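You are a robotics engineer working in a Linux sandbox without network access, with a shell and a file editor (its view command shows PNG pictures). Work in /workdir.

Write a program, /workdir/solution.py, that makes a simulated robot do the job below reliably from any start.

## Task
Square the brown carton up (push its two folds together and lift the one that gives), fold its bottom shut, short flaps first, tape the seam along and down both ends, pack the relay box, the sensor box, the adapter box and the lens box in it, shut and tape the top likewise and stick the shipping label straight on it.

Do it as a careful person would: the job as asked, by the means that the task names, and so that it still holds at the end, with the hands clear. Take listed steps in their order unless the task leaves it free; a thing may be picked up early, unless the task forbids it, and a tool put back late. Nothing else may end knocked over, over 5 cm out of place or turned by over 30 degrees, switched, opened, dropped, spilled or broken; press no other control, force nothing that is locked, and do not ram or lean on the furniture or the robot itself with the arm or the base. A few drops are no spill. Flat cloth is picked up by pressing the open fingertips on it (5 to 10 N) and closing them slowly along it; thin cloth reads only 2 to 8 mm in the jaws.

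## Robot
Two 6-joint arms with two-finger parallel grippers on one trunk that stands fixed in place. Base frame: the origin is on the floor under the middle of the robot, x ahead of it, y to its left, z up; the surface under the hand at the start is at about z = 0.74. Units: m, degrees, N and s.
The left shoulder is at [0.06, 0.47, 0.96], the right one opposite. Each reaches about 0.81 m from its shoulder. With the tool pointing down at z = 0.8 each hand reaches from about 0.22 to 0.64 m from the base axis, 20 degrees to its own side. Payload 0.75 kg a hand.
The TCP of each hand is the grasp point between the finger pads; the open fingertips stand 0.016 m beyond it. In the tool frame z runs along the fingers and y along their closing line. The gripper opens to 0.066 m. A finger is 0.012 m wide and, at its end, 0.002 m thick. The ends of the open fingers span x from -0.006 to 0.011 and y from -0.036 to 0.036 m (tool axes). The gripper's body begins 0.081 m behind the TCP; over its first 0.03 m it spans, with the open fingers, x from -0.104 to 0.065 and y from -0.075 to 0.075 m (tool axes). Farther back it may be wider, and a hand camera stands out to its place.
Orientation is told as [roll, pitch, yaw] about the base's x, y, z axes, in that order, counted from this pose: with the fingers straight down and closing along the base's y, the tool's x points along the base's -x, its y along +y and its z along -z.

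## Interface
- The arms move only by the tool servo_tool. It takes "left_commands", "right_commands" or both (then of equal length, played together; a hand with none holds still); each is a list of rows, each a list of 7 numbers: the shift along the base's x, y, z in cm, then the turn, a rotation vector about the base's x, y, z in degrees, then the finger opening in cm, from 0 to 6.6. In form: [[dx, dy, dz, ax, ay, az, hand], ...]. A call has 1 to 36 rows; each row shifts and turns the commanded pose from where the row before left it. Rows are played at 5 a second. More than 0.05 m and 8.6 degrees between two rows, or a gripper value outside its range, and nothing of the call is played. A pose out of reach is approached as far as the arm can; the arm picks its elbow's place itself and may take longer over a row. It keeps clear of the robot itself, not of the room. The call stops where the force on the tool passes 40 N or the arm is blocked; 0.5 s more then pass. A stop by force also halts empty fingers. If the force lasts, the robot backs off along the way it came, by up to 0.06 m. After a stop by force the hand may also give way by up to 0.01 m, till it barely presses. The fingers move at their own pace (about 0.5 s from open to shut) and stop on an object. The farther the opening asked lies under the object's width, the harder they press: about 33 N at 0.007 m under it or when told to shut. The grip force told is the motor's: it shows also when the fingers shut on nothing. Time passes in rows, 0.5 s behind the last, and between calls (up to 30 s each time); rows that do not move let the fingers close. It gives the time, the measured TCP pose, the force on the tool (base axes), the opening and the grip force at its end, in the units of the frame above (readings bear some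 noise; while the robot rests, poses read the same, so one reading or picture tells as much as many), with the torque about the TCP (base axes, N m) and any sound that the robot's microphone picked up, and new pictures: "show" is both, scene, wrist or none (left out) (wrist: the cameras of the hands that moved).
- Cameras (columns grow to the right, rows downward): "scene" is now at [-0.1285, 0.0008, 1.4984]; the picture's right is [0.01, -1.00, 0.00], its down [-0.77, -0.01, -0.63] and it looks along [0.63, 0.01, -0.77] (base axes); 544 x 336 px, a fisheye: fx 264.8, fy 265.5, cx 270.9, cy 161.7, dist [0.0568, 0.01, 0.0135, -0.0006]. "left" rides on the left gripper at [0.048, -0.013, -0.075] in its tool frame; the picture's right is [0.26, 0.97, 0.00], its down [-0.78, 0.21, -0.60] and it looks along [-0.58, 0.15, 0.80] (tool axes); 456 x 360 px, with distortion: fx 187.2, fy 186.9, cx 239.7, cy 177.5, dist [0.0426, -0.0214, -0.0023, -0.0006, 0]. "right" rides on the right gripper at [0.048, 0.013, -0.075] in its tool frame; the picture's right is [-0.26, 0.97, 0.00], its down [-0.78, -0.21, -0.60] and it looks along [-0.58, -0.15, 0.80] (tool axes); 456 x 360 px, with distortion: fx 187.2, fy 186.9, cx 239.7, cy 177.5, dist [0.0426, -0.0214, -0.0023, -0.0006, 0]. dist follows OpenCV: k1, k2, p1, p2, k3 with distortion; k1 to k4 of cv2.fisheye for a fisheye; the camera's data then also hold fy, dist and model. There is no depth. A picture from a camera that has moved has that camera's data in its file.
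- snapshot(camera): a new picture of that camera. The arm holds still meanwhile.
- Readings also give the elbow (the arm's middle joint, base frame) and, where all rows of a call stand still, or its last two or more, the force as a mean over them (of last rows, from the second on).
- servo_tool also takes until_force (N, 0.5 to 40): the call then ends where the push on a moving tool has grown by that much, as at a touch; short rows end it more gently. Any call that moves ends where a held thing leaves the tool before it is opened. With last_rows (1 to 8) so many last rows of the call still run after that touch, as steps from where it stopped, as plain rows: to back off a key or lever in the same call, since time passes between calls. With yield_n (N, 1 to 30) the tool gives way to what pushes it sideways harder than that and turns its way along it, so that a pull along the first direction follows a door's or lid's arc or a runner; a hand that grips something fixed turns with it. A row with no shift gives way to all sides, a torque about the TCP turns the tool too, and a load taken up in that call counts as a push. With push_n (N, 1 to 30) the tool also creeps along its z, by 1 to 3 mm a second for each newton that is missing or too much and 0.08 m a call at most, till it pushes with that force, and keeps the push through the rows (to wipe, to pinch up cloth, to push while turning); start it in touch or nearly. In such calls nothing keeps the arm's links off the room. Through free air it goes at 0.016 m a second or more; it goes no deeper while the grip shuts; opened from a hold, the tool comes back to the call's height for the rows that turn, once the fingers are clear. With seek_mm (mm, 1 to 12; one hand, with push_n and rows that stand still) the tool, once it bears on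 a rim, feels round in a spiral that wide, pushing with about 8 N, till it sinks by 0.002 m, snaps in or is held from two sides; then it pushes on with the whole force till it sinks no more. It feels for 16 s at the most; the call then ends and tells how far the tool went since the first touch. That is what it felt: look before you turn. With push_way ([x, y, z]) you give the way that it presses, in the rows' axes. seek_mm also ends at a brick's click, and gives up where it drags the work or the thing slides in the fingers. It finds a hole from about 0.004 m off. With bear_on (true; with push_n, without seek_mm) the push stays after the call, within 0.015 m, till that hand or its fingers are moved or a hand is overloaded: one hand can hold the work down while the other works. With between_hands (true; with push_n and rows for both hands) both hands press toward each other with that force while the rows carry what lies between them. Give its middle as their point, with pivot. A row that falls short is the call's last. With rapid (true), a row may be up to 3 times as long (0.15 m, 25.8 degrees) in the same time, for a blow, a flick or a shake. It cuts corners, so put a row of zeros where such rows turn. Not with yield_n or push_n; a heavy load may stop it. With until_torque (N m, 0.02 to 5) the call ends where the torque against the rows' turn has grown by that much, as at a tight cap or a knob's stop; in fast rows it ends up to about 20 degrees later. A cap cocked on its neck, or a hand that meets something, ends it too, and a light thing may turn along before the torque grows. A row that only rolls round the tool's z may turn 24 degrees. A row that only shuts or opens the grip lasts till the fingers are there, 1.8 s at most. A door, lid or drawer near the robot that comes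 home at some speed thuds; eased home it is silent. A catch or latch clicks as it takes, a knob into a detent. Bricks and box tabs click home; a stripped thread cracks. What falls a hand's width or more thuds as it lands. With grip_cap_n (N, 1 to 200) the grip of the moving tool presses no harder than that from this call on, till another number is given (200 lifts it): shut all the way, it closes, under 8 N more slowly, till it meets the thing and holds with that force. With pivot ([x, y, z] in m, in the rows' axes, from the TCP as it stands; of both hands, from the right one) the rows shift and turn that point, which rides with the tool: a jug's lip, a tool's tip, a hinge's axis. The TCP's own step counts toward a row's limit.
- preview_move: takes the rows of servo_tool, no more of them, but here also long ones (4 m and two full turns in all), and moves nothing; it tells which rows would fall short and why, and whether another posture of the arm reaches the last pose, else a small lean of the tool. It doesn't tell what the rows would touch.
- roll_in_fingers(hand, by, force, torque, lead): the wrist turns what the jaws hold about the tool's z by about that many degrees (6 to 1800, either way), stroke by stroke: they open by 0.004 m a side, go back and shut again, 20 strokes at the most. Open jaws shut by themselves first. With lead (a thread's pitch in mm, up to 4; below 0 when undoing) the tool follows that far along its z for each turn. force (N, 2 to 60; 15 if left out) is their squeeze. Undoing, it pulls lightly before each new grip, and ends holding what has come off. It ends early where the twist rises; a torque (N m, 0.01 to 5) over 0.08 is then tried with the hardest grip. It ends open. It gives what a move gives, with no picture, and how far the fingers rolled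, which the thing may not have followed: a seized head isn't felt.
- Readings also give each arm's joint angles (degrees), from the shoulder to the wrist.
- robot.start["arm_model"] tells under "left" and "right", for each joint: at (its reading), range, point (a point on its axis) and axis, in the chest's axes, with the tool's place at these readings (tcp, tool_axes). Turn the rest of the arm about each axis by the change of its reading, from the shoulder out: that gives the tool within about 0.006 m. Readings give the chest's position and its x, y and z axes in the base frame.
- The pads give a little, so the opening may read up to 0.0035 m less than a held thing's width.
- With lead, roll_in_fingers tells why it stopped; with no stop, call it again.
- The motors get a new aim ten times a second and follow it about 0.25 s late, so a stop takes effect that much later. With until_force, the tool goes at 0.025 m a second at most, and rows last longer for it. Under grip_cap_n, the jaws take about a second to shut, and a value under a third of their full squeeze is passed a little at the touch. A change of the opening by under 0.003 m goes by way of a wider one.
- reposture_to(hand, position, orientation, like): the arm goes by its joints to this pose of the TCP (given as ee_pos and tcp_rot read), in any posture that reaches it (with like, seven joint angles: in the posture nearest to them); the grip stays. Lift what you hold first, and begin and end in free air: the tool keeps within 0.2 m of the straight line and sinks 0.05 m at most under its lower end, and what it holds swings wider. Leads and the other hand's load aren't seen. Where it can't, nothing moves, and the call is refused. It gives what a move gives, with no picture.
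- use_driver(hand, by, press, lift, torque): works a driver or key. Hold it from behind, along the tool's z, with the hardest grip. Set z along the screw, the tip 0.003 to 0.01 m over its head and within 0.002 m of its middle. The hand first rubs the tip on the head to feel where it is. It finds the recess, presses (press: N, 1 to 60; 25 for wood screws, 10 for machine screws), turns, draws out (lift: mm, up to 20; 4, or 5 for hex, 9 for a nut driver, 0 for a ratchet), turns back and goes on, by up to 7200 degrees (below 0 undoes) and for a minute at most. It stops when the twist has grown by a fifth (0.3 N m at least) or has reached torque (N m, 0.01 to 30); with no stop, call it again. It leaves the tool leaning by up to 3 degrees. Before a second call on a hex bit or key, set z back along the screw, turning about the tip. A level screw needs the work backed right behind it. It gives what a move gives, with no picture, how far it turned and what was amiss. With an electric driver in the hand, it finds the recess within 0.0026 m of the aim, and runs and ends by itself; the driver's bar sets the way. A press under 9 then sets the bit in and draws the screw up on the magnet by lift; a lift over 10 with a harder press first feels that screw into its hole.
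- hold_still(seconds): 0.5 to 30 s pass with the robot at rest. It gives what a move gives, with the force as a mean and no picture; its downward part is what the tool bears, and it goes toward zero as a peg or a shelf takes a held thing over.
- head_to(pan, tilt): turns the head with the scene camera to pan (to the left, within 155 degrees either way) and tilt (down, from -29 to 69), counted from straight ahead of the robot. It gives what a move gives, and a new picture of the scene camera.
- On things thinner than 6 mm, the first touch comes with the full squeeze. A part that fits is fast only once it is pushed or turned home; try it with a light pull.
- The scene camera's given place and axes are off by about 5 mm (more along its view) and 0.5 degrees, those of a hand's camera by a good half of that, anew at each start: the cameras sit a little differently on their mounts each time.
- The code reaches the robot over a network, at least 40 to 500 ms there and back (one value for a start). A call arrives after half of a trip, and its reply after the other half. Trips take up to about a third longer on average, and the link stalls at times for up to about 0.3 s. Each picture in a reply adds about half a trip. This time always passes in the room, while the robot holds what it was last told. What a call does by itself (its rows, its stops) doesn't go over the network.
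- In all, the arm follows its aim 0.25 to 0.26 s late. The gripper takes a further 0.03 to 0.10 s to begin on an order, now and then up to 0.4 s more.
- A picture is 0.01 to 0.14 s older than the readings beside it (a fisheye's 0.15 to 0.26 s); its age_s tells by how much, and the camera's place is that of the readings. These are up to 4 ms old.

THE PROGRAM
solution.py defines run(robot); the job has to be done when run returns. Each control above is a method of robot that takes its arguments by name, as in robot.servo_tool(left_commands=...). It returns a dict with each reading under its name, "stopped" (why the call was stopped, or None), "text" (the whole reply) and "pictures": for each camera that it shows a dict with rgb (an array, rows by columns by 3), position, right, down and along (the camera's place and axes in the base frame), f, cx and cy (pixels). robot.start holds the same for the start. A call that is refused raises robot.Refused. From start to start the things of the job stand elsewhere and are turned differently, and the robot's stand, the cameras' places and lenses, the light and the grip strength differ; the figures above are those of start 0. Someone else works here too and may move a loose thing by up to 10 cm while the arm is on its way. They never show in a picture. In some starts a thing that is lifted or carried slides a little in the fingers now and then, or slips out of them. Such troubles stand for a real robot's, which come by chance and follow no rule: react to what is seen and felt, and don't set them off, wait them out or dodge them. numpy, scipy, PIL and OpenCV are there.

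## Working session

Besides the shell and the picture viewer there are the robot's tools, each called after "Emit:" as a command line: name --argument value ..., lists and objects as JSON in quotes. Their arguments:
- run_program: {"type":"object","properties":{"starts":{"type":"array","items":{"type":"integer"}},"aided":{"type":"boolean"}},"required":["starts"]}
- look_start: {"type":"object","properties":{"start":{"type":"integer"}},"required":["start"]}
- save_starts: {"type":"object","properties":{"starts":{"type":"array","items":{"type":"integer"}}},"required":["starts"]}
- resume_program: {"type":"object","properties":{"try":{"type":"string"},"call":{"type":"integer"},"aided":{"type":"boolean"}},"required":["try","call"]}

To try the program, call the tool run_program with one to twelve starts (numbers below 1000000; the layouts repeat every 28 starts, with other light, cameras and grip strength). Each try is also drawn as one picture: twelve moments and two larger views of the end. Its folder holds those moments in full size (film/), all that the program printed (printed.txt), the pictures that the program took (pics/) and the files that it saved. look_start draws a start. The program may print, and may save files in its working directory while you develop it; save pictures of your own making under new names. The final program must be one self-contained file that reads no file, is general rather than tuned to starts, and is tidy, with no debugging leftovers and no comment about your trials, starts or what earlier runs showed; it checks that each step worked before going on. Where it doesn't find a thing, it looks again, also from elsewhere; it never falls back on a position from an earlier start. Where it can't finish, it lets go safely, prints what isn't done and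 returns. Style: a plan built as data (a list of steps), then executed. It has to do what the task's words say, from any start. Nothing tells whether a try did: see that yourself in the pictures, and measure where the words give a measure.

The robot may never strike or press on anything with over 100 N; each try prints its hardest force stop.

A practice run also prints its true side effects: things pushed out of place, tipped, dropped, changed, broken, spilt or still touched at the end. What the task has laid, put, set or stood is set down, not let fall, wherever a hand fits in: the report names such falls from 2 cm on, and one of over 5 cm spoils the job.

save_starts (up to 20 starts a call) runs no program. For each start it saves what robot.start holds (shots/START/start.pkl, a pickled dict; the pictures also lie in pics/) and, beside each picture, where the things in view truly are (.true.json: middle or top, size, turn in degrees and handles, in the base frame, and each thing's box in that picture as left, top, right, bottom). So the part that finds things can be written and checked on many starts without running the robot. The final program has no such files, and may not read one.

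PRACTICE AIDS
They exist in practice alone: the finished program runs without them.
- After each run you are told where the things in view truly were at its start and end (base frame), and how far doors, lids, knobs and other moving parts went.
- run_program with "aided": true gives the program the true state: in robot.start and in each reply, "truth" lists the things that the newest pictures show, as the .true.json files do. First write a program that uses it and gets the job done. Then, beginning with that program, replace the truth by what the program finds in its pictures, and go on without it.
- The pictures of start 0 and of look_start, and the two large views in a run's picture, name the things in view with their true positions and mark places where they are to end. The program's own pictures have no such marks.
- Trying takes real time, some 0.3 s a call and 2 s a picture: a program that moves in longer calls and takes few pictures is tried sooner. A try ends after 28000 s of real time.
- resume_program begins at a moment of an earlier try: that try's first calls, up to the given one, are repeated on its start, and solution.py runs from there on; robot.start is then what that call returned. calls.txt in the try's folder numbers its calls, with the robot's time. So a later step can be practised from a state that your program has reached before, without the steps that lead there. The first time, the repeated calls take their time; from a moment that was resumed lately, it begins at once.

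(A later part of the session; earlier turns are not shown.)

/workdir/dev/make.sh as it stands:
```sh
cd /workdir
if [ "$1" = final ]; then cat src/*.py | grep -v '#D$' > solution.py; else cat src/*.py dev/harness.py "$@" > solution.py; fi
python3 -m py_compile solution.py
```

```bash
cd /workdir; cat src/h_pack.py src/i_label.py
```

```text
# ---------------------------------------------------------------- packing

# Each box's row in the carton (near or far) and its place along the row.
SLOTS = {"relay": (-1, -0.04), "sensor": (1, -0.044), "adapter": (1, 0.052), "lens": (-1, 0.054)}


def on_box(name):
    """The pose of the left hand on a box."""
    return pose([0.006 * (SLOTS[name][1] > 0), 0, BOXES[name][2] - 0.014], rot(Y, 9) @ DOWN)


def in_slot(job, name):
    """The pose of that hand when the box rests in its slot, leaning toward the middle so that the fingers have room."""
    (row, y), width = SLOTS[name], BOXES[name][1]
    box = turned(level(row * (0.01 + width / 2), y, -90 * np.sign(y), 0), np.array([row * 0.01, 0, 0]), Y, -row * 13)
    return job.carton.T @ pose([0, 0, 2 * CARD]) @ box @ on_box(name)


def grasp_for(job, name, place, spare):
    """How to take a box up at a place, with so much room and reach to spare; none if there is no such way."""
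    arm, box, found = job.left, job.boxes[name], []
    roll = arm.posture(in_slot(job, name))[0][5]
    for turn in (0, 180):
        grasp = pose(R=rot(Z, turn)) @ on_box(name)
        q, miss = arm.posture(place @ grasp)
        balls = arm.balls(q, OPEN)
        gap = min((thing.distance(balls[:, :3]) - balls[:, 3]).min() for thing in job.things if thing is not box)
        if miss < 0.001 and min(gap, 0.598 - arm.stretch(place @ grasp), (170 - abs(q[5])) / 1000) > spare:
            found.append((abs(q[5] - roll), turn, grasp))
    return min(found)[2] if found else None


def tightness(job, box, place):
    """By how much a box would come too near to other things on its way to a place, and there."""
    way = np.linspace(box.T[:3, 3], place[:3, 3], 12) + 0.02 * Z
    gaps = np.min([thing.distance(way) for thing in job.things if thing is not box], 0)
    return np.maximum(0, np.minimum(0.055, gaps[0]) - gaps).max() + max(0, 0.075 - gaps[-1])


def free_place(job, name):
    """A place from which a box can be taken up, near the robot, with a free way to it and little turning."""
    box = job.boxes[name]
    askew, outmost = wrap(yaw_of(box.T), 180), min(0.21, job.edge - 0.03)

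    def cost(place):
        turn = max(30, apart(box.T, place)[1])
        return 20 * tightness(job, box, place) + place[0, 3] + abs(place[1, 3] - 0.195) + 0.0005 * turn

    places = [level(x, outmost - inward, yaw_of(box.T) - share * askew)
              for x in np.arange(0.34, 0.55, 0.02) for inward in np.arange(0, 0.09, 0.02) for share in (1, 0.5, 0)]
    place = next((T for T in sorted(places, key=cost) if grasp_for(job, name, T, 0.012) is not None), None)
    expect(place is not None, f"there is no free place for the {name} box")
    return place


def stands_well(job, box, T, spare=0.0):
    """Whether a box at T leaves the carton room to turn, and the left hand can get at it."""
    corners = at(inv(job.place(0.36, -0.01, 0)) @ T, box.shape[0].corners)
    room = np.linalg.norm(corners * [0.85, 1, 0], axis=1).min() - 0.14
    return room > spare and np.linalg.norm((T[:3, 3] - job.left.shoulder)[:2]) < 0.715 - 2 * spare


def waiting_place(job, name):
    """The nearest free place where a box stands well."""
    box = job.boxes[name]
    places = [level(x, y, yaw_of(box.T))
              for x in np.arange(0.31, 0.62, 0.01) for y in np.arange(job.edge - 0.03, 0, -0.01)]
    places = [T for T in places if stands_well(job, box, T, 0.012)]
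    expect(places, f"there is no free place for the {name} box")
    return min(places, key=lambda T: 5 * tightness(job, box, T) + apart(box.T, T)[0])


def stroke(job, name, goal, roll, leans):
    """The poses in which the fingertips, side by side on a box and a little behind its middle, draw it to a goal."""
    start = job.boxes[name].T
    back = 0.005 * unit(start[:3, 3] - goal[:3, 3] + 1e-6 * X)
    return [shifted(between(start, goal, share), back)
            @ pose((BOXES[name][2] + 0.005 * abs(sin(lean))) * Z, rot(Z, roll) @ rot(Y, lean) @ DOWN)
            for share, lean in zip(np.linspace(0, 1, len(leans)), leans)]


def best_stroke(job, hand, name, goal):
    """The roll and the leans of a hand that leave its arm most room on such a stroke; none if it cannot make it.

    The pads bear only up to a lean of 45 degrees.
    """
    arm, box, ways = job.arms[hand], job.boxes[name], []

    def room(end, roll, lean):
        T = shifted(stroke(job, name, goal, roll, (lean, lean))[end], 0.02 * Z)
        if arm.stretch(T) > 0.6:
            return -1, lean
        q, miss = arm.posture(T)
        if miss > 0.001 or abs(q[5]) > 160:
            return -1, lean
        strain = 0.0002 * abs(lean) + max(0, arm.stretch(T) - 0.575)
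        return min(0.04, job.clearance(hand, q, box)) - strain, lean

    def can_follow(way):
        poses = stroke(job, name, goal, *way)
        q = arm.posture(poses[0])[0]
        for T in poses:
            q, miss = arm.ik(T, q)
            if miss > 0.001 or job.clearance(hand, q, box) < 0.005:
                return False
        return True

    for roll in range(0, 360, 30):
        rooms, leans = zip(*[max(room(end, roll, lean) for lean in range(-40, 41, 8)) for end in (0, 1)])
        ways.append((min(rooms), roll, np.linspace(*leans, 9)))
    note("  ways", hand, show(goal), [(round(float(w[0]), 3), w[1], int(w[2][0]), int(w[2][-1])) for w in sorted(ways, reverse=True) if w[0] > 0 and can_follow(w[1:])][:3])  #D
    ways = [way for least, *way in sorted(ways, reverse=True) if least > 0]
    return next(filter(can_follow, ways), ways[0]) if ways else None


def draw(job, name, choose_place):
    """Draws a box under the fingertips to another place."""
    box, goal, way = job.boxes[name], None, None
    hand = "left" if best_stroke(job, "left", name, choose_place(job, name)) else "right"
    arm = job.arms[hand]

    def hover(_):
        nonlocal goal, way
        goal = choose_place(job, name)
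        way = best_stroke(job, hand, name, goal)
        expect(way, f"the {name} box is out of reach")
        first = stroke(job, name, goal, *way)[0]
        job.travel(hand, within_reach(arm, shifted(first, 0.08 * Z)), grip=0.028)
        job.go(leg(**{hand: within_reach(arm, shifted(first, 0.035 * Z), 0.6)}))

    def over(T, up, force=0, **more):
        return leg(**{hand: shifted(T, up * Z), hand + "_push": -force * Z}, **more)

    job.approach(box, hover, "scene", hand)
    poses = stroke(job, name, goal, *way)
    note("  draw", hand, show(box.T), show(goal))  #D
    job.go(over(poses[0], 0.015), over(poses[0], 0, 6, rows=4), *[over(T, 0, 6, step=0.015) for T in poses[1:]],
           over(poses[-1], 0.004, rows=3), over(within_reach(arm, poses[-1]), 0.08))
    box.T = goal
    job.find(box, "scene", hand)


def make_room(job):
    """Draws the boxes that do not stand well to places where they do."""
    for name, box in job.boxes.items():
        for _ in range(2):
            if not stands_well(job, box, box.T):
                draw(job, name, waiting_place)
                job.park(*HANDS)
        expect(stands_well(job, box, box.T, -0.008), f"the {name} box does not slide")


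def bring_in_reach(job, name):
    """Draws a box near till it can be taken up, and gives the grasp for that."""
    box = job.boxes[name]
    for _ in range(3):
        if grasp_for(job, name, box.T, 0.003) is None:
            draw(job, name, free_place)
    grasp = grasp_for(job, name, box.T, 0.003)
    expect(grasp is not None, f"the {name} box cannot be brought within reach")
    return grasp


def clear_the_way(job, name):
    """Draws a box near at once, so that it is not in the way of another."""
    job.find(job.boxes[name])
    for _ in range(3):
        if apart(job.boxes[name].T, free_place(job, name))[0] > 0.045:
            draw(job, name, free_place)


def has_box(job, name):
    return job.left.holds is job.boxes[name] and abs(job.left.gap - BOXES[name][1]) < 0.006


def take_box(job, name):
    arm, box, (length, width, _, _), grasp = job.left, job.boxes[name], BOXES[name], None

    def hover(_):
        nonlocal grasp
        grasp = bring_in_reach(job, name)
        job.travel("left", within_reach(arm, shifted(box.T @ grasp, 0.09 * Z)), grip=OPEN)
        job.go(leg(left=within_reach(arm, shifted(box.T @ grasp, 0.05 * Z), 0.603)))

    arm.carry()
    job.find(box)
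    T = job.approach(box, hover, "scene", "left") @ grasp
    arm.trim(0.001)
    job.go(leg(left=within_reach(arm, shifted(T, 0.045 * Z), 0.603)), leg(0.015, left=T),
           leg(rows=4, left_grip=width - 0.012))
    expect(abs(arm.gap - width) < 0.006, f"the {name} box was missed")
    job.taken_at[name] = T
    arm.carry(box, [[x * length / 4, 0, 0, width / 2 + 0.005] for x in (-1, 1)])
    job.go(leg(left=within_reach(arm, shifted(T, 0.05 * Z), 0.603)), leg(left=within_reach(arm, shifted(T, 0.2 * Z))))
    expect(has_box(job, name), f"the {name} box has slipped out")


def put_box_back(job, name):
    arm, T = job.left, job.taken_at[name]
    job.travel("left", within_reach(arm, shifted(T, 0.1 * Z)))
    job.go(leg(left=within_reach(arm, shifted(T, 0.03 * Z), 0.603)), leg(0.01, left=T), leg(rows=3, left_grip=OPEN))
    arm.carry()


def over_slot(job, name, up=0.2):
    """The pose of the left hand this far above a box's slot; the higher it is, the nearer to the carton's middle."""
    inward = np.interp(up, [0, 0.035, 0.1, 0.2], [0, 0.002, 0.008, 0.012]) * -SLOTS[name][0]
    limit = np.interp(up, [0.035, 0.1, 0.2], [0.65, 0.6, 0.59])
    return within_reach(job.left, shifted(in_slot(job, name), up * Z + inward * job.carton.T[:3, 0]), limit)


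def is_packed(job, name):
    job.travel("left", over_slot(job, name))
    floor = job.carton.T @ pose([0, 0, 2 * CARD])
    fit = locate(job.look("left"), job.boxes[name].shape, floor, 0.08, 90, behind=None)
    note("  packed", show(inv(floor) @ fit.T), round(fit.quality, 2), truth(name + " box", "centre"))  #D
    return fit.quality > 0.6


def set_box_down(job, name):
    def down(up, step=0.03):
        return leg(step, left=over_slot(job, name, up))

    job.find(job.carton)
    job.approach(job.carton, lambda _: job.travel("left", over_slot(job, name)))
    in_hand(job, name)  #D
    expect(has_box(job, name), f"the {name} box has slipped out")
    job.go(down(0.1), down(0.035), down(0.001, 0.008))
    expect(reached(job, 0.012, "left"), f"the {name} box does not go down in its slot")
    job.left.carry()
    job.go(leg(rows=3, left_grip=BOXES[name][1] + 0.006), down(0.035, 0.015), down(0.1), down(0.2))


def pack(job, name):
    """Takes a box up with the left hand and sets it down in its slot."""
    if has_box(job, name):
        set_box_down(job, name)
    elif name not in job.taken_at or not is_packed(job, name):
        take_box(job, name)
        set_box_down(job, name)
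    expect(is_packed(job, name), f"the {name} box is not in the carton")
    job.things.remove(job.boxes[name])


# ---------------------------------------------------------------- the label

LABEL_PLACE = level(-0.03, -0.02, 90, 0.002)


def push_left(job, y):
    """Pushes the carton to the left, so that the right hand can come at its top nearly level."""
    def pusher(along, z):
        return job.carton.top @ pose([0, along - HALF_LENGTH, z], rot(X, 50) @ rot(Z, 90) @ DOWN)

    y = min(y, job.edge - 0.14)
    job.park("left")
    job.approach(job.carton, lambda _: job.travel("right", pusher(-0.04, 0.02), grip=OPEN))
    by = max(0, y - job.carton.T[1, 3])
    job.go(leg(right=pusher(-0.02, -0.05)), leg(0.015, right=pusher(by, -0.05)), leg(right=pusher(by - 0.04, -0.03)),
           leg(right=pusher(by - 0.06, 0.08)))
    job.carton.T = job.carton.T @ pose(by * Y)
    expect(job.find(job.carton)[1, 3] > y - 0.03, "the carton does not slide")


def on_label(T, turn, depth, pitch, up=0.0):
    """The pose of the right hand that comes from this far to the right and pinches the label's end this deep."""
    return T @ pose([depth - LABEL / 2, 0, up], rot(Y, pitch) @ rot(Z, turn) @ axes(X, x=-Y))


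def way_to_label(job):
    """The turn and the pitch of the hand: as level as the things beside the label allow."""
    def room(way):
        poses = [on_label(job.label.T, way[0], depth, way[1]) for depth in (-0.02, 0.012)]
        postures = [job.right.posture(T, -1) for T in poses]
        return min(0.01, *[job.clearance("right", q, job.label) - 10 * miss for q, miss in postures])

    ways = [(turn, pitch) for pitch in (15, 20, 25, 30) for turn in (20, 12, 5, 28, -3)]
    note("  label way", max(ways, key=room), round(room(max(ways, key=room)), 3))  #D
    return max(ways, key=room)


def take_label(job):
    """Pinches the end of the label and peels it off."""
    def hover(T):
        job.travel("right", on_label(T, way_to_label(job)[0], -0.06, 25, 0.085), -1, 0.03)

    job.right.carry()
    job.find(job.label)
    T = job.approach(job.label, hover)
    turn, pitch = way_to_label(job)
    job.label_turn = turn
    job.go(leg(right=on_label(T, turn, -0.025, pitch, 0.025)), leg(right=on_label(T, turn, -0.02, pitch)),
           leg(0.01, right=on_label(T, turn, 0.012, pitch, -0.002)))
    with contextlib.suppress(Stopped):
        job.go(leg(rows=4, right_grip=0))
    job.insist(leg(0.005, right=on_label(T, turn, 0.01, pitch - 5, 0.02)),
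               leg(0.015, right=on_label(T, turn, 0, 10, 0.1)))
    left_behind = Fit([job.look("scene")], label_shape(), T, on_table(0.003, 2), 3, None)
    note("  left behind", round(left_behind.quality, 2), left_behind.count, job.right.gap)  #D
    expect(left_behind.quality < 0.55, "the label has stayed on its feeder")
    job.right.carry(job.label)


def stick_label(job):
    """Lays the label along the seam, its free end first, and presses it on piece by piece."""
    carton, twist = job.carton, 0.0

    def place():
        return carton.top @ LABEL_PLACE

    def held(up, pitch):
        T = on_label(place(), job.label_turn, LABEL - np.sqrt(0.102 ** 2 - 0.9 * min(up, 0.07) ** 2), pitch, up)
        return turned(T, T[:3, 3], Z, -twist)

    def presser(x, up):
        return place() @ pose([x, 0, up], axes([-0.5, 0, -0.86], x=Z))

    def tap(x):
        return [leg(left=presser(x, 0.014)), leg(0.008, left=presser(x, 0.002)),
                leg(rows=3, left=presser(x, 0), left_push=-8 * Z)]

    def hover(_):
        job.travel("right", held(0.1, 12), -1)
        job.travel("left", presser(0.09, 0.07), grip=0.04)

    if job.right.holds is None:
        take_label(job)
    job.find(carton)
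    job.approach(carton, hover)
    job.go(leg(right=held(0.072, 12)))
    guess = pose(job.right.now[:3, 3], place()[:3, :3] @ rot(Y, 30)) @ pose([LABEL / 2 - 0.012, 0, 0])
    views, spread = [job.look("scene"), job.look("left")], [0.008, 0.008, 0.004, 3, 6, 7, 0, 0]
    fit = Fit(views, label_shape(), Fit(views[:1], label_shape(), guess, spread, 6, "card").T, spread, 12, "card")
    if fit.quality < 0.4:
        job.right.carry()
        raise Trouble("the label is not in the fingers")
    twist = wrap(yaw_of(fit.T @ pose(R=rot(Z, -90))) - yaw_of(carton.T))
    note("label", show(fit.T), round(fit.quality, 2), "twist", round(twist, 1), truth("shipping label", "centre"), truth("shipping label", "yaw"))  #D
    job.go(leg(right=held(0.072, 12), rows=2), leg(0.008, right=held(0.045, 12)), leg(0.005, right=held(0.025, 17)),
           leg(0.005, right=held(0.006, 22)))
    job.go(*tap(0.04), leg(left=presser(0.04, 0.014)), *tap(-0.005))
    job.go(leg(rows=3, right=shifted(job.right.goal, 0.003 * Z), right_grip=0.008))
    job.right.carry()
    job.go(leg(0.005, right=shifted(job.right.goal, -0.03 * place()[:3, 0])))
    job.go(leg(right=shifted(job.right.goal, 0.03 * Z - 0.05 * place()[:3, 0])), leg(left=presser(-0.005, 0.014)),
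           *tap(-0.04), leg(left=presser(-0.04, 0.014)), leg(left=presser(0.05, 0.09)))


def check_label(job):
    job.park("left")
    job.find(job.carton)
    place = job.carton.top @ LABEL_PLACE
    fit = locate(job.look("scene"), label_shape(), place, 0.03, 15, behind="card")
    note("label on", show(inv(place) @ fit.T), round(fit.quality, 2))  #D
    expect(fit.quality > 0.6 and abs(yaw_of(inv(place) @ fit.T)) < 6, "the label does not lie straight on the carton")
```

```bash
cd /workdir; sh dev/make.sh; for s in 0 12 22; do timeout 250 python3 dev/dry.py $s 2>&1 | tail -2 | cut -c1-160 & done; wait
```

```text
#260 == clear the hands t=824 02:48:19
#261 END t=825 02:48:19
#263 == clear the hands t=831 02:48:20
#264 END t=832 02:48:20
#271 == clear the hands t=855 02:48:28
#272 END t=857 02:48:28
```

Emit:
run_program --starts '[96,97,102,103,104,105,106,107,108,109,110,111]' --aided false

```text
start 96: the program ran to its end; ended at 948 s after 436 calls; force stops 0; side effects: none; picture: runs/072_start96/film.png
truly, at the start (base frame, m): brown carton middle [0.385, -0.096, 0.742], turned -55.0 degrees; relay box middle [0.464, 0.136, 0.755], turned -4.0 degrees; brown carton inside top [0.348, -0.122, 0.819], turned -55.0 degrees; sensor box middle [0.312, 0.078, 0.756], turned -1.0 degrees; adapter box middle [0.636, -0.066, 0.757], turned -63.0 degrees; lens box middle [0.568, 0.128, 0.762], turned 20.0 degrees; shipping label middle [0.654, -0.202, 0.815], turned -83.0 degrees; brown carton back bottom flap middle [0.398, -0.27, 0.751], turned to 0.0 degrees (shut 90.0, open 0.0); brown carton back wall middle [0.471, -0.219, 0.751], turned to 178.0 degrees (shut 90.0, open 0.0); red tape gun middle [0.496, -0.387, 0.769], turned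 4.0 degrees; brown carton left top flap middle [0.438, -0.023, 0.748], turned to 0.0 degrees (shut 90.0, open 0.0); brown carton left wall middle [0.368, -0.072, 0.748], turned to 2.0 degrees (shut 90.0, open 0.0); brown carton back top flap middle [0.544, -0.169, 0.751], turned to 0.0 degrees (shut 90.0, open 0.0); brown carton front top flap middle [0.458, -0.046, 0.742], turned to 0.0 degrees (shut 90.0, open 0.0); brown carton front bottom flap middle [0.312, -0.147, 0.742], turned to 0.0 degrees (shut 90.0, open 0.0); brown carton left bottom flap middle [0.298, -0.12, 0.748], turned to 0.0 degrees (shut 90.0, open 0.0)
truly, at the end (base frame, m): brown carton middle [0.399, 0.063, 0.792], turned -71.0 degrees; shipping label middle [0.308, 0.011, 0.845], turned 18.0 degrees; brown carton right top flap middle [0.349, -0.024, 0.839], turned to 90.0 degrees (shut 90.0, open 0.0); brown carton right wall middle [0.36, -0.06, 0.792], turned to 92.0 degrees (shut 90.0, open 0.0); brown carton back top flap middle [0.288, 0.031, 0.843], turned to 90.3 degrees (shut 90.0, open 0.0); brown carton front top flap middle [0.363, 0.051, 0.843], turned to 90.3 degrees (shut 90.0, open 0.0); brown carton back wall middle [0.252, 0.019, 0.792], turned to 88.0 degrees (shut 90.0, open 0.0); brown carton left top flap middle [0.303, 0.105, 0.839], turned to 90.0 degrees (shut 90.0, open 0.0); brown carton left wall middle [0.292, 0.142, 0.792], turned to 92.0 degrees (shut 90.0, open 0.0); red tape gun middle [0.497, -0.392, 0.769], turned 0.0 degrees; label feeder middle [0.68, -0.199, 0.777], turned -83.0 degrees
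truly, parts that move: brown carton back bottom flap turns from 90 (shut) to 0 (open) degrees: 0 at the start, -0.3 to 90.3 on the way, 90 at the end; brown carton back wall turns from 90 (shut) to 0 (open) degrees: 178 at the start, 45 to 178 on the way, 88 at the end; brown carton left top flap turns from 90 (shut) to 0 (open) degrees: 0 at the start, 0 to 119.8 on the way, 90 at the end; brown carton left wall turns from 90 (shut) to 0 (open) degrees: 2 at the start, 2 to 135 on the way, 92 at the end; brown carton back top flap turns from 90 (shut) to 0 (open) degrees: 0 at the start, -61.3 to 90.3 on the way, 90.3 at the end; brown carton front top flap turns from 90 (shut) to 0 (open) degrees: 0 at the start, -63.5 to 90.3 on the way, 90.3 at the end; brown carton front bottom flap turns from 90 (shut) to 0 (open) degrees: 0 at the start, 0 to 90.3 on the way, 90 at the end; brown carton left bottom flap turns from 90 (shut) to 0 (open) degrees: 0 at the start, 0 to 135 on the way, 89.7 at the end
The carton is packed, taped and labelled.

start 97: the program ran to its end; ended at 1000 s after 418 calls; force stops 0; side effects: none; picture: runs/072_start97/film.png
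truly, at the start (base frame, m): brown carton middle [0.393, -0.01, 0.742], turned -106.0 degrees; relay box middle [0.492, 0.216, 0.755], turned -7.0 degrees; brown carton inside top [0.35, 0.003, 0.818], turned -106.0 degrees; sensor box middle [0.348, 0.227, 0.756], turned 8.0 degrees; adapter box middle [0.62, 0.094, 0.757], turned -114.0 degrees; lens box middle [0.628, 0.215, 0.762], turned -10.0 degrees; shipping label middle [0.621, -0.07, 0.815], turned -104.0 degrees; brown carton back wall middle [0.351, -0.153, 0.751], turned to 178.0 degrees (shut 90.0, open 0.0); brown carton left bottom flap middle [0.32, 0.043, 0.748], turned to 0.0 degrees (shut 90.0, open 0.0); brown carton back bottom flap middle [0.266, -0.128, 0.751], turned to 0.0 degrees (shut 90.0, open 0.0); brown carton left wall middle [0.402, 0.019, 0.748], turned to 2.0 degrees (shut 90.0, open 0.0); brown carton front bottom flap middle [0.308, 0.016, 0.742], turned to 0.0 degrees (shut 90.0, open 0.0); brown carton back top flap middle [0.436, -0.178, 0.751], turned to 0.0 degrees (shut 90.0, open 0.0); brown carton front top flap middle [0.478, -0.035, 0.742], turned to 0.0 degrees (shut 90.0, open 0.0); brown carton left top flap middle [0.483, -0.005, 0.748], turned to 0.0 degrees (shut 90.0, open 0.0); red tape gun middle [0.468, -0.29, 0.769], turned 3.0 degrees
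truly, at the end (base frame, m): brown carton middle [0.406, 0.113, 0.792], turned -71.0 degrees; shipping label middle [0.323, 0.067, 0.845], turned 19.0 degrees; brown carton right top flap middle [0.357, 0.026, 0.839], turned to 90.0 degrees (shut 90.0, open 0.0); brown carton right wall middle [0.368, -0.01, 0.792], turned to 91.9 degrees (shut 90.0, open 0.0); brown carton back top flap middle [0.296, 0.08, 0.843], turned to 90.3 degrees (shut 90.0, open 0.0); brown carton front top flap middle [0.37, 0.101, 0.843], turned to 90.2 degrees (shut 90.0, open 0.0); brown carton back wall middle [0.26, 0.068, 0.792], turned to 88.1 degrees (shut 90.0, open 0.0); brown carton left top flap middle [0.309, 0.155, 0.839], turned to 90.0 degrees (shut 90.0, open 0.0); brown carton left wall middle [0.298, 0.191, 0.792], turned to 91.9 degrees (shut 90.0, open 0.0); red tape gun middle [0.493, -0.289, 0.769], turned -2.0 degrees; label feeder middle [0.646, -0.076, 0.777], turned -103.0 degrees
truly, parts that move: brown carton back wall turns from 90 (shut) to 0 (open) degrees: 178 at the start, 45 to 178 on the way, 88.1 at the end; brown carton left bottom flap turns from 90 (shut) to 0 (open) degrees: 0 at the start, 0 to 135.2 on the way, 89.7 at the end; brown carton back bottom flap turns from 90 (shut) to 0 (open) degrees: 0 at the start, 0 to 90.3 on the way, 90 at the end; brown carton left wall turns from 90 (shut) to 0 (open) degrees: 2 at the start, 2 to 135 on the way, 91.9 at the end; brown carton front bottom flap turns from 90 (shut) to 0 (open) degrees: 0 at the start, 0 to 90.3 on the way, 90 at the end; brown carton back top flap turns from 90 (shut) to 0 (open) degrees: 0 at the start, -57.5 to 90.3 on the way, 90.3 at the end; brown carton front top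 flap turns from 90 (shut) to 0 (open) degrees: 0 at the start, -61.1 to 90.3 on the way, 90.2 at the end; brown carton left top flap turns from 90 (shut) to 0 (open) degrees: 0 at the start, 0 to 121.9 on the way, 90 at the end
The carton is packed, taped and labelled.

start 102: the program ran to its end; ended at 951 s after 430 calls; force stops 1, the hardest at 45 N; side effects: none; picture: runs/072_start102/film.png
truly, at the start (base frame, m): relay box middle [0.47, 0.22, 0.755], turned 3.0 degrees; brown carton inside top [0.365, 0.03, 0.818], turned -90.0 degrees; sensor box middle [0.335, 0.22, 0.756], turned -2.0 degrees; adapter box middle [0.605, 0.08, 0.757], turned -86.0 degrees; lens box middle [0.595, 0.21, 0.762], turned -5.0 degrees; shipping label middle [0.635, -0.115, 0.815], turned -90.0 degrees; brown carton back bottom flap middle [0.321, -0.12, 0.751], turned to 0.0 degrees (shut 90.0, open 0.0); brown carton back wall middle [0.41, -0.12, 0.751], turned to 178.0 degrees (shut 90.0, open 0.0); brown carton front bottom flap middle [0.321, 0.03, 0.742], turned to 0.0 degrees (shut 90.0, open 0.0); brown carton back top flap middle [0.499, -0.12, 0.751], turned to 0.0 degrees (shut 90.0, open 0.0); brown carton left bottom flap middle [0.325, 0.06, 0.748], turned to 0.0 degrees (shut 90.0, open 0.0); brown carton left wall middle [0.41, 0.06, 0.748], turned to 2.0 degrees (shut 90.0, open 0.0); brown carton front top flap middle [0.499, 0.03, 0.742], turned to 0.0 degrees (shut 90.0, open 0.0); red tape gun middle [0.459, -0.313, 0.769], turned 5.0 degrees; brown carton left top flap middle [0.495, 0.06, 0.748], turned to 0.0 degrees (shut 90.0, open 0.0); label feeder middle [0.661, -0.115, 0.777], turned -90.0 degrees
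truly, at the end (base frame, m): brown carton middle [0.403, 0.114, 0.792], turned -70.0 degrees; shipping label middle [0.312, 0.061, 0.845], turned 20.0 degrees; brown carton right top flap middle [0.354, 0.027, 0.839], turned to 90.0 degrees (shut 90.0, open 0.0); brown carton right wall middle [0.366, -0.01, 0.792], turned to 92.0 degrees (shut 90.0, open 0.0); brown carton back top flap middle [0.293, 0.08, 0.843], turned to 90.3 degrees (shut 90.0, open 0.0); brown carton front top flap middle [0.367, 0.101, 0.843], turned to 90.2 degrees (shut 90.0, open 0.0); brown carton back wall middle [0.257, 0.068, 0.792], turned to 88.0 degrees (shut 90.0, open 0.0); brown carton left top flap middle [0.306, 0.155, 0.839], turned to 90.0 degrees (shut 90.0, open 0.0); brown carton left wall middle [0.294, 0.192, 0.792], turned to 92.0 degrees (shut 90.0, open 0.0); red tape gun middle [0.46, -0.318, 0.769], turned 4.0 degrees; label feeder middle [0.661, -0.115, 0.777], turned -90.0 degrees
truly, parts that move: brown carton back bottom flap turns from 90 (shut) to 0 (open) degrees: 0 at the start, 0 to 90.3 on the way, 90 at the end; brown carton back wall turns from 90 (shut) to 0 (open) degrees: 178 at the start, 45 to 178 on the way, 88 at the end; brown carton front bottom flap turns from 90 (shut) to 0 (open) degrees: 0 at the start, 0 to 90.3 on the way, 90 at the end; brown carton back top flap turns from 90 (shut) to 0 (open) degrees: 0 at the start, -62.6 to 90.3 on the way, 90.3 at the end; brown carton left bottom flap turns from 90 (shut) to 0 (open) degrees: 0 at the start, 0 to 140.6 on the way, 89.7 at the end; brown carton left wall turns from 90 (shut) to 0 (open) degrees: 2 at the start, 2 to 135 on the way, 92 at the end; brown carton front top flap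 turns from 90 (shut) to 0 (open) degrees: 0 at the start, -67.2 to 90.3 on the way, 90.2 at the end; brown carton left top flap turns from 90 (shut) to 0 (open) degrees: 0 at the start, 0 to 120.7 on the way, 90 at the end
The carton is packed, taped and labelled.

start 103: the program ran to its end; ended at 289 s after 160 calls; force stops 13, the hardest at 54 N; side effects: none; picture: runs/072_start103/film.png
truly, at the start (base frame, m): brown carton middle [0.41, 0.03, 0.742], turned -90.0 degrees; relay box middle [0.47, 0.22, 0.755], turned 3.0 degrees; brown carton inside top [0.365, 0.03, 0.818], turned -90.0 degrees; sensor box middle [0.335, 0.22, 0.756], turned -2.0 degrees; adapter box middle [0.605, 0.08, 0.757], turned -86.0 degrees; lens box middle [0.595, 0.21, 0.762], turned -5.0 degrees; shipping label middle [0.635, -0.115, 0.815], turned -90.0 degrees; brown carton back wall middle [0.41, -0.12, 0.751], turned to 178.0 degrees (shut 90.0, open 0.0); brown carton back bottom flap middle [0.321, -0.12, 0.751], turned to 0.0 degrees (shut 90.0, open 0.0); brown carton back top flap middle [0.499, -0.12, 0.751], turned to 0.0 degrees (shut 90.0, open 0.0); red tape gun middle [0.459, -0.313, 0.769], turned 5.0 degrees; brown carton front bottom flap middle [0.321, 0.03, 0.742], turned to 0.0 degrees (shut 90.0, open 0.0); brown carton left wall middle [0.41, 0.06, 0.748], turned to 2.0 degrees (shut 90.0, open 0.0); brown carton front top flap middle [0.499, 0.03, 0.742], turned to 0.0 degrees (shut 90.0, open 0.0); brown carton left bottom flap middle [0.325, 0.06, 0.748], turned to 0.0 degrees (shut 90.0, open 0.0); brown carton left top flap middle [0.495, 0.06, 0.748], turned to 0.0 degrees (shut 90.0, open 0.0)
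truly, at the end (base frame, m): relay box middle [0.47, 0.22, 0.755], turned 3.0 degrees; brown carton inside top [0.37, 0.028, 0.818], turned -96.0 degrees; sensor box middle [0.335, 0.22, 0.756], turned -2.0 degrees; adapter box middle [0.605, 0.08, 0.757], turned -86.0 degrees; lens box middle [0.595, 0.21, 0.762], turned -5.0 degrees; shipping label middle [0.635, -0.115, 0.815], turned -90.0 degrees; red tape gun middle [0.459, -0.316, 0.769], turned 2.0 degrees; brown carton left wall middle [0.418, 0.053, 0.748], turned to 2.0 degrees (shut 90.0, open 0.0); brown carton left top flap middle [0.502, 0.044, 0.748], turned to 0.0 degrees (shut 90.0, open 0.0); brown carton left bottom flap middle [0.333, 0.062, 0.748], turned to 0.0 degrees (shut 90.0, open 0.0); brown carton right wall middle [0.395, -0.156, 0.744], turned to 2.0 degrees (shut 90.0, open 0.0); brown carton front top flap middle [0.503, 0.014, 0.742], turned to 0.1 degrees (shut 90.0, open 0.0); brown carton front bottom flap middle [0.326, 0.032, 0.742], turned to 0.1 degrees (shut 90.0, open 0.0); brown carton right bottom flap middle [0.311, -0.147, 0.744], turned to 0.1 degrees (shut 90.0, open 0.0); brown carton back wall middle [0.399, -0.126, 0.751], turned to 178.0 degrees (shut 90.0, open 0.0); brown carton right top flap middle [0.48, -0.165, 0.744], turned to 0.1 degrees (shut 90.0, open 0.0)
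truly, parts that move: brown carton back wall turns from 90 (shut) to 0 (open) degrees: 178 at the start, 178 to 178 on the way, 178 at the end; brown carton back bottom flap turns from 90 (shut) to 0 (open) degrees: 0 at the start, 0 to 0.1 on the way, 0.1 at the end; brown carton back top flap turns from 90 (shut) to 0 (open) degrees: 0 at the start, 0 to 0.1 on the way, 0.1 at the end; brown carton front bottom flap turns from 90 (shut) to 0 (open) degrees: 0 at the start, 0 to 0.1 on the way, 0.1 at the end; brown carton left wall turns from 90 (shut) to 0 (open) degrees: 2 at the start, 2 to 2.1 on the way, 2 at the end; brown carton front top flap turns from 90 (shut) to 0 (open) degrees: 0 at the start, 0 to 0.1 on the way, 0.1 at the end; brown carton left bottom flap turns from 90 (shut) to 0 (open) degrees: 0 at the start, 0 to 0 on the way, 0 at the end; brown carton left top flap turns from 90 (shut) to 0 (open) degrees: 0 at the start, 0 to 0 on the way, 0 at the end
Failed: square the carton up

start 104: the program ran to its end; ended at 1032 s after 419 calls; force stops 0; side effects: none; picture: runs/072_start104/film.png
truly, at the start (base frame, m): brown carton middle [0.41, 0.03, 0.742], turned -90.0 degrees; relay box middle [0.47, 0.22, 0.755], turned 3.0 degrees; brown carton inside top [0.365, 0.03, 0.818], turned -90.0 degrees; sensor box middle [0.335, 0.22, 0.756], turned -2.0 degrees; adapter box middle [0.605, 0.08, 0.757], turned -86.0 degrees; lens box middle [0.595, 0.21, 0.762], turned -5.0 degrees; shipping label middle [0.635, -0.115, 0.815], turned -90.0 degrees; brown carton back bottom flap middle [0.321, -0.12, 0.751], turned to 0.0 degrees (shut 90.0, open 0.0); brown carton back wall middle [0.41, -0.12, 0.751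], turned to 178.0 degrees (shut 90.0, open 0.0); brown carton front bottom flap middle [0.321, 0.03, 0.742], turned to 0.0 degrees (shut 90.0, open 0.0); brown carton left bottom flap middle [0.325, 0.06, 0.748], turned to 0.0 degrees (shut 90.0, open 0.0); brown carton left wall middle [0.41, 0.06, 0.748], turned to 2.0 degrees (shut 90.0, open 0.0); brown carton back top flap middle [0.499, -0.12, 0.751], turned to 0.0 degrees (shut 90.0, open 0.0); brown carton front top flap middle [0.499, 0.03, 0.742], turned to 0.0 degrees (shut 90.0, open 0.0); brown carton left top flap middle [0.495, 0.06, 0.748], turned to 0.0 degrees (shut 90.0, open 0.0); red tape gun middle [0.459, -0.313, 0.769], turned 5.0 degrees
truly, at the end (base frame, m): brown carton middle [0.407, 0.109, 0.792], turned -72.0 degrees; shipping label middle [0.312, 0.059, 0.845], turned 15.0 degrees; brown carton right top flap middle [0.355, 0.023, 0.839], turned to 90.0 degrees (shut 90.0, open 0.0); brown carton right wall middle [0.365, -0.014, 0.792], turned to 92.2 degrees (shut 90.0, open 0.0); brown carton back top flap middle [0.295, 0.079, 0.843], turned to 90.3 degrees (shut 90.0, open 0.0); brown carton front top flap middle [0.371, 0.097, 0.843], turned to 90.2 degrees (shut 90.0, open 0.0); brown carton back wall middle [0.259, 0.068, 0.792], turned to 87.8 degrees (shut 90.0, open 0.0); brown carton left top flap middle [0.311, 0.153, 0.839], turned to 89.9 degrees (shut 90.0, open 0.0); brown carton left wall middle [0.301, 0.19, 0.792], turned to 92.2 degrees (shut 90.0, open 0.0); red tape gun middle [0.457, -0.317, 0.769], turned 5.0 degrees; label feeder middle [0.661, -0.115, 0.777], turned -90.0 degrees
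truly, parts that move: brown carton back bottom flap turns from 90 (shut) to 0 (open) degrees: 0 at the start, 0 to 90.3 on the way, 90 at the end; brown carton back wall turns from 90 (shut) to 0 (open) degrees: 178 at the start, 45 to 178 on the way, 87.8 at the end; brown carton front bottom flap turns from 90 (shut) to 0 (open) degrees: 0 at the start, 0 to 90.3 on the way, 90 at the end; brown carton left bottom flap turns from 90 (shut) to 0 (open) degrees: 0 at the start, 0 to 137.3 on the way, 89.7 at the end; brown carton left wall turns from 90 (shut) to 0 (open) degrees: 2 at the start, 2 to 135 on the way, 92.2 at the end; brown carton back top flap turns from 90 (shut) to 0 (open) degrees: 0 at the start, -60.4 to 90.3 on the way, 90.3 at the end; brown carton front top flap turns from 90 (shut) to 0 (open) degrees: 0 at the start, -65.1 to 90.3 on the way, 90.2 at the end; brown carton left top flap turns from 90 (shut) to 0 (open) degrees: 0 at the start, 0 to 117.6 on the way, 89.9 at the end
The carton is packed, taped and labelled.

start 105: the program ran to its end; ended at 969 s after 437 calls; force stops 0; side effects: none; picture: runs/072_start105/film.png
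truly, at the start (base frame, m): relay box middle [0.47, 0.22, 0.755], turned 3.0 degrees; brown carton inside top [0.365, 0.03, 0.818], turned -90.0 degrees; sensor box middle [0.335, 0.22, 0.756], turned -2.0 degrees; adapter box middle [0.605, 0.08, 0.757], turned -86.0 degrees; lens box middle [0.595, 0.21, 0.762], turned -5.0 degrees; shipping label middle [0.635, -0.115, 0.815], turned -90.0 degrees; brown carton back bottom flap middle [0.321, -0.12, 0.751], turned to 0.0 degrees (shut 90.0, open 0.0); brown carton back wall middle [0.41, -0.12, 0.751], turned to 178.0 degrees (shut 90.0, open 0.0); brown carton front bottom flap middle [0.321, 0.03, 0.742], turned to 0.0 degrees (shut 90.0, open 0.0); brown carton back top flap middle [0.499, -0.12, 0.751], turned to 0.0 degrees (shut 90.0, open 0.0); brown carton left bottom flap middle [0.325, 0.06, 0.748], turned to 0.0 degrees (shut 90.0, open 0.0); brown carton left wall middle [0.41, 0.06, 0.748], turned to 2.0 degrees (shut 90.0, open 0.0); brown carton front top flap middle [0.499, 0.03, 0.742], turned to 0.0 degrees (shut 90.0, open 0.0); brown carton left top flap middle [0.495, 0.06, 0.748], turned to 0.0 degrees (shut 90.0, open 0.0); red tape gun middle [0.459, -0.313, 0.769], turned 5.0 degrees; label feeder middle [0.661, -0.115, 0.777], turned -90.0 degrees
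truly, at the end (base frame, m): brown carton middle [0.401, 0.111, 0.792], turned -70.0 degrees; shipping label middle [0.314, 0.051, 0.845], turned 19.0 degrees; brown carton right top flap middle [0.354, 0.023, 0.839], turned to 90.0 degrees (shut 90.0, open 0.0); brown carton right wall middle [0.365, -0.014, 0.792], turned to 92.2 degrees (shut 90.0, open 0.0); brown carton back top flap middle [0.291, 0.076, 0.843], turned to 90.3 degrees (shut 90.0, open 0.0); brown carton front top flap middle [0.366, 0.097, 0.843], turned to 90.3 degrees (shut 90.0, open 0.0); brown carton back wall middle [0.255, 0.063, 0.792], turned to 87.8 degrees (shut 90.0, open 0.0); brown carton left top flap middle [0.303, 0.151, 0.839], turned to 90.0 degrees (shut 90.0, open 0.0); brown carton left wall middle [0.291, 0.187, 0.792], turned to 92.2 degrees (shut 90.0, open 0.0); red tape gun middle [0.461, -0.316, 0.769], turned 5.0 degrees; label feeder middle [0.661, -0.115, 0.777], turned -90.0 degrees
truly, parts that move: brown carton back bottom flap turns from 90 (shut) to 0 (open) degrees: 0 at the start, 0 to 90.3 on the way, 90 at the end; brown carton back wall turns from 90 (shut) to 0 (open) degrees: 178 at the start, 45 to 178 on the way, 87.8 at the end; brown carton front bottom flap turns from 90 (shut) to 0 (open) degrees: 0 at the start, 0 to 90.3 on the way, 90 at the end; brown carton back top flap turns from 90 (shut) to 0 (open) degrees: 0 at the start, -59.7 to 90.3 on the way, 90.3 at the end; brown carton left bottom flap turns from 90 (shut) to 0 (open) degrees: 0 at the start, 0 to 136.6 on the way, 89.7 at the end; brown carton left wall turns from 90 (shut) to 0 (open) degrees: 2 at the start, 2 to 135 on the way, 92.2 at the end; brown carton front top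 flap turns from 90 (shut) to 0 (open) degrees: 0 at the start, -62.9 to 90.3 on the way, 90.3 at the end; brown carton left top flap turns from 90 (shut) to 0 (open) degrees: 0 at the start, 0 to 121.3 on the way, 90 at the end
The carton is packed, taped and labelled.

start 106: the program ran to its end; ended at 992 s after 424 calls; force stops 0; side effects: none; picture: runs/072_start106/film.png
truly, at the start (base frame, m): brown carton middle [0.41, 0.03, 0.742], turned -90.0 degrees; relay box middle [0.47, 0.22, 0.755], turned 3.0 degrees; brown carton inside top [0.365, 0.03, 0.818], turned -90.0 degrees; sensor box middle [0.335, 0.22, 0.756], turned -2.0 degrees; adapter box middle [0.605, 0.08, 0.757], turned -86.0 degrees; lens box middle [0.595, 0.21, 0.762], turned -5.0 degrees; shipping label middle [0.635, -0.115, 0.815], turned -90.0 degrees; brown carton back bottom flap middle [0.321, -0.12, 0.751], turned to 0.0 degrees (shut 90.0, open 0.0); brown carton front bottom flap middle [0.321, 0.03, 0.742], turned to 0.0 degrees (shut 90.0, open 0.0); brown carton back wall middle [0.41, -0.12, 0.751], turned to 178.0 degrees (shut 90.0, open 0.0); brown carton left bottom flap middle [0.325, 0.06, 0.748], turned to 0.0 degrees (shut 90.0, open 0.0); brown carton left wall middle [0.41, 0.06, 0.748], turned to 2.0 degrees (shut 90.0, open 0.0); brown carton back top flap middle [0.499, -0.12, 0.751], turned to 0.0 degrees (shut 90.0, open 0.0); brown carton left top flap middle [0.495, 0.06, 0.748], turned to 0.0 degrees (shut 90.0, open 0.0); brown carton front top flap middle [0.499, 0.03, 0.742], turned to 0.0 degrees (shut 90.0, open 0.0); red tape gun middle [0.459, -0.313, 0.769], turned 5.0 degrees
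truly, at the end (base frame, m): brown carton middle [0.411, 0.113, 0.792], turned -72.0 degrees; shipping label middle [0.312, 0.065, 0.845], turned 18.0 degrees; brown carton right top flap middle [0.36, 0.027, 0.839], turned to 90.0 degrees (shut 90.0, open 0.0); brown carton right wall middle [0.37, -0.01, 0.792], turned to 91.9 degrees (shut 90.0, open 0.0); brown carton back top flap middle [0.3, 0.082, 0.843], turned to 90.3 degrees (shut 90.0, open 0.0); brown carton front top flap middle [0.375, 0.101, 0.843], turned to 90.3 degrees (shut 90.0, open 0.0); brown carton back wall middle [0.264, 0.07, 0.792], turned to 88.1 degrees (shut 90.0, open 0.0); brown carton left top flap middle [0.315, 0.157, 0.839], turned to 90.0 degrees (shut 90.0, open 0.0); brown carton left wall middle [0.304, 0.193, 0.792], turned to 91.9 degrees (shut 90.0, open 0.0); red tape gun middle [0.455, -0.314, 0.769], turned 5.0 degrees; label feeder middle [0.661, -0.115, 0.777], turned -90.0 degrees
truly, parts that move: brown carton back bottom flap turns from 90 (shut) to 0 (open) degrees: 0 at the start, -0.3 to 90.3 on the way, 90 at the end; brown carton front bottom flap turns from 90 (shut) to 0 (open) degrees: 0 at the start, 0 to 90.3 on the way, 90 at the end; brown carton back wall turns from 90 (shut) to 0 (open) degrees: 178 at the start, 45 to 178 on the way, 88.1 at the end; brown carton left bottom flap turns from 90 (shut) to 0 (open) degrees: 0 at the start, 0 to 136.2 on the way, 89.7 at the end; brown carton left wall turns from 90 (shut) to 0 (open) degrees: 2 at the start, 2 to 135 on the way, 91.9 at the end; brown carton back top flap turns from 90 (shut) to 0 (open) degrees: 0 at the start, -62.7 to 90.3 on the way, 90.3 at the end; brown carton left top flap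 turns from 90 (shut) to 0 (open) degrees: 0 at the start, 0 to 117.5 on the way, 90 at the end; brown carton front top flap turns from 90 (shut) to 0 (open) degrees: 0 at the start, -62.9 to 90.3 on the way, 90.3 at the end
The carton is packed, taped and labelled.

start 107: the program ran to its end; ended at 1055 s after 437 calls; force stops 0; side effects: none; picture: runs/072_start107/film.png
truly, at the start (base frame, m): brown carton middle [0.41, 0.03, 0.742], turned -90.0 degrees; relay box middle [0.47, 0.22, 0.755], turned 3.0 degrees; brown carton inside top [0.365, 0.03, 0.818], turned -90.0 degrees; sensor box middle [0.335, 0.22, 0.756], turned -2.0 degrees; adapter box middle [0.605, 0.08, 0.757], turned -86.0 degrees; lens box middle [0.595, 0.21, 0.762], turned -5.0 degrees; shipping label middle [0.635, -0.115, 0.815], turned -90.0 degrees; brown carton back bottom flap middle [0.321, -0.12, 0.751], turned to 0.0 degrees (shut 90.0, open 0.0); brown carton back wall middle [0.41, -0.12, 0.751], turned to 178.0 degrees (shut 90.0, open 0.0); brown carton left bottom flap middle [0.325, 0.06, 0.748], turned to 0.0 degrees (shut 90.0, open 0.0); brown carton left wall middle [0.41, 0.06, 0.748], turned to 2.0 degrees (shut 90.0, open 0.0); brown carton front bottom flap middle [0.321, 0.03, 0.742], turned to 0.0 degrees (shut 90.0, open 0.0); brown carton back top flap middle [0.499, -0.12, 0.751], turned to 0.0 degrees (shut 90.0, open 0.0); brown carton left top flap middle [0.495, 0.06, 0.748], turned to 0.0 degrees (shut 90.0, open 0.0); brown carton front top flap middle [0.499, 0.03, 0.742], turned to 0.0 degrees (shut 90.0, open 0.0); red tape gun middle [0.459, -0.313, 0.769], turned 5.0 degrees
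truly, at the end (base frame, m): brown carton middle [0.403, 0.115, 0.792], turned -70.0 degrees; shipping label middle [0.316, 0.06, 0.847], turned 20.0 degrees; brown carton right top flap middle [0.355, 0.027, 0.839], turned to 89.6 degrees (shut 90.0, open 0.0); brown carton right wall middle [0.366, -0.009, 0.792], turned to 92.1 degrees (shut 90.0, open 0.0); brown carton back top flap middle [0.292, 0.08, 0.844], turned to 88.7 degrees (shut 90.0, open 0.0); brown carton front top flap middle [0.367, 0.102, 0.844], turned to 88.2 degrees (shut 90.0, open 0.0); brown carton back wall middle [0.256, 0.067, 0.792], turned to 87.9 degrees (shut 90.0, open 0.0); brown carton left top flap middle [0.304, 0.155, 0.839], turned to 89.7 degrees (shut 90.0, open 0.0); brown carton left wall middle [0.292, 0.191, 0.792], turned to 92.1 degrees (shut 90.0, open 0.0); red tape gun middle [0.457, -0.314, 0.769], turned 4.0 degrees; label feeder middle [0.661, -0.115, 0.777], turned -90.0 degrees
truly, parts that move: brown carton back bottom flap turns from 90 (shut) to 0 (open) degrees: 0 at the start, -0.3 to 90.3 on the way, 90 at the end; brown carton back wall turns from 90 (shut) to 0 (open) degrees: 178 at the start, 45 to 178 on the way, 87.9 at the end; brown carton left bottom flap turns from 90 (shut) to 0 (open) degrees: 0 at the start, 0 to 138.3 on the way, 89.7 at the end; brown carton left wall turns from 90 (shut) to 0 (open) degrees: 2 at the start, 2 to 135 on the way, 92.1 at the end; brown carton front bottom flap turns from 90 (shut) to 0 (open) degrees: 0 at the start, 0 to 90.3 on the way, 90 at the end; brown carton back top flap turns from 90 (shut) to 0 (open) degrees: 0 at the start, -61 to 90.3 on the way, 88.7 at the end; brown carton left top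 flap turns from 90 (shut) to 0 (open) degrees: 0 at the start, 0 to 120 on the way, 89.7 at the end; brown carton front top flap turns from 90 (shut) to 0 (open) degrees: 0 at the start, -64.7 to 90.3 on the way, 88.2 at the end
The carton is packed, taped and labelled.

start 108: the program ran to its end; ended at 908 s after 423 calls; force stops 0; side effects: none; picture: runs/072_start108/film.png
truly, at the start (base frame, m): brown carton middle [0.41, 0.03, 0.742], turned -90.0 degrees; relay box middle [0.47, 0.22, 0.755], turned 3.0 degrees; brown carton inside top [0.365, 0.03, 0.818], turned -90.0 degrees; sensor box middle [0.335, 0.22, 0.756], turned -2.0 degrees; adapter box middle [0.605, 0.08, 0.757], turned -86.0 degrees; lens box middle [0.595, 0.21, 0.762], turned -5.0 degrees; shipping label middle [0.635, -0.115, 0.815], turned -90.0 degrees; brown carton left wall middle [0.41, 0.06, 0.748], turned to 2.0 degrees (shut 90.0, open 0.0); brown carton left bottom flap middle [0.325, 0.06, 0.748], turned to 0.0 degrees (shut 90.0, open 0.0); brown carton back bottom flap middle [0.321, -0.12, 0.751], turned to 0.0 degrees (shut 90.0, open 0.0); brown carton front bottom flap middle [0.321, 0.03, 0.742], turned to 0.0 degrees (shut 90.0, open 0.0); brown carton left top flap middle [0.495, 0.06, 0.748], turned to 0.0 degrees (shut 90.0, open 0.0); brown carton back wall middle [0.41, -0.12, 0.751], turned to 178.0 degrees (shut 90.0, open 0.0); brown carton front top flap middle [0.499, 0.03, 0.742], turned to 0.0 degrees (shut 90.0, open 0.0); brown carton back top flap middle [0.499, -0.12, 0.751], turned to 0.0 degrees (shut 90.0, open 0.0); red tape gun middle [0.459, -0.313, 0.769], turned 5.0 degrees
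truly, at the end (base frame, m): brown carton middle [0.397, 0.112, 0.792], turned -72.0 degrees; shipping label middle [0.3, 0.058, 0.845], turned 18.0 degrees; brown carton right top flap middle [0.346, 0.026, 0.839], turned to 90.0 degrees (shut 90.0, open 0.0); brown carton right wall middle [0.357, -0.011, 0.792], turned to 92.0 degrees (shut 90.0, open 0.0); brown carton back top flap middle [0.286, 0.081, 0.843], turned to 90.3 degrees (shut 90.0, open 0.0); brown carton front top flap middle [0.361, 0.1, 0.843], turned to 90.3 degrees (shut 90.0, open 0.0); brown carton back wall middle [0.25, 0.069, 0.792], turned to 88.0 degrees (shut 90.0, open 0.0); brown carton left top flap middle [0.301, 0.155, 0.839], turned to 90.0 degrees (shut 90.0, open 0.0); brown carton left wall middle [0.29, 0.192, 0.792], turned to 92.0 degrees (shut 90.0, open 0.0); red tape gun middle [0.457, -0.319, 0.769], turned 5.0 degrees; label feeder middle [0.661, -0.115, 0.777], turned -90.0 degrees
truly, parts that move: brown carton left wall turns from 90 (shut) to 0 (open) degrees: 2 at the start, 2 to 135 on the way, 92 at the end; brown carton left bottom flap turns from 90 (shut) to 0 (open) degrees: 0 at the start, 0 to 134.1 on the way, 89.7 at the end; brown carton back bottom flap turns from 90 (shut) to 0 (open) degrees: 0 at the start, -0.2 to 90.3 on the way, 90 at the end; brown carton front bottom flap turns from 90 (shut) to 0 (open) degrees: 0 at the start, 0 to 90.3 on the way, 90 at the end; brown carton left top flap turns from 90 (shut) to 0 (open) degrees: 0 at the start, 0 to 122.2 on the way, 90 at the end; brown carton back wall turns from 90 (shut) to 0 (open) degrees: 178 at the start, 45 to 178 on the way, 88 at the end; brown carton front top flap turns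 from 90 (shut) to 0 (open) degrees: 0 at the start, -65.2 to 90.3 on the way, 90.3 at the end; brown carton back top flap turns from 90 (shut) to 0 (open) degrees: 0 at the start, -63.4 to 90.3 on the way, 90.3 at the end
The carton is packed, taped and labelled.

start 109: the program ran to its end; ended at 1024 s after 419 calls; force stops 0; side effects: none; picture: runs/072_start109/film.png
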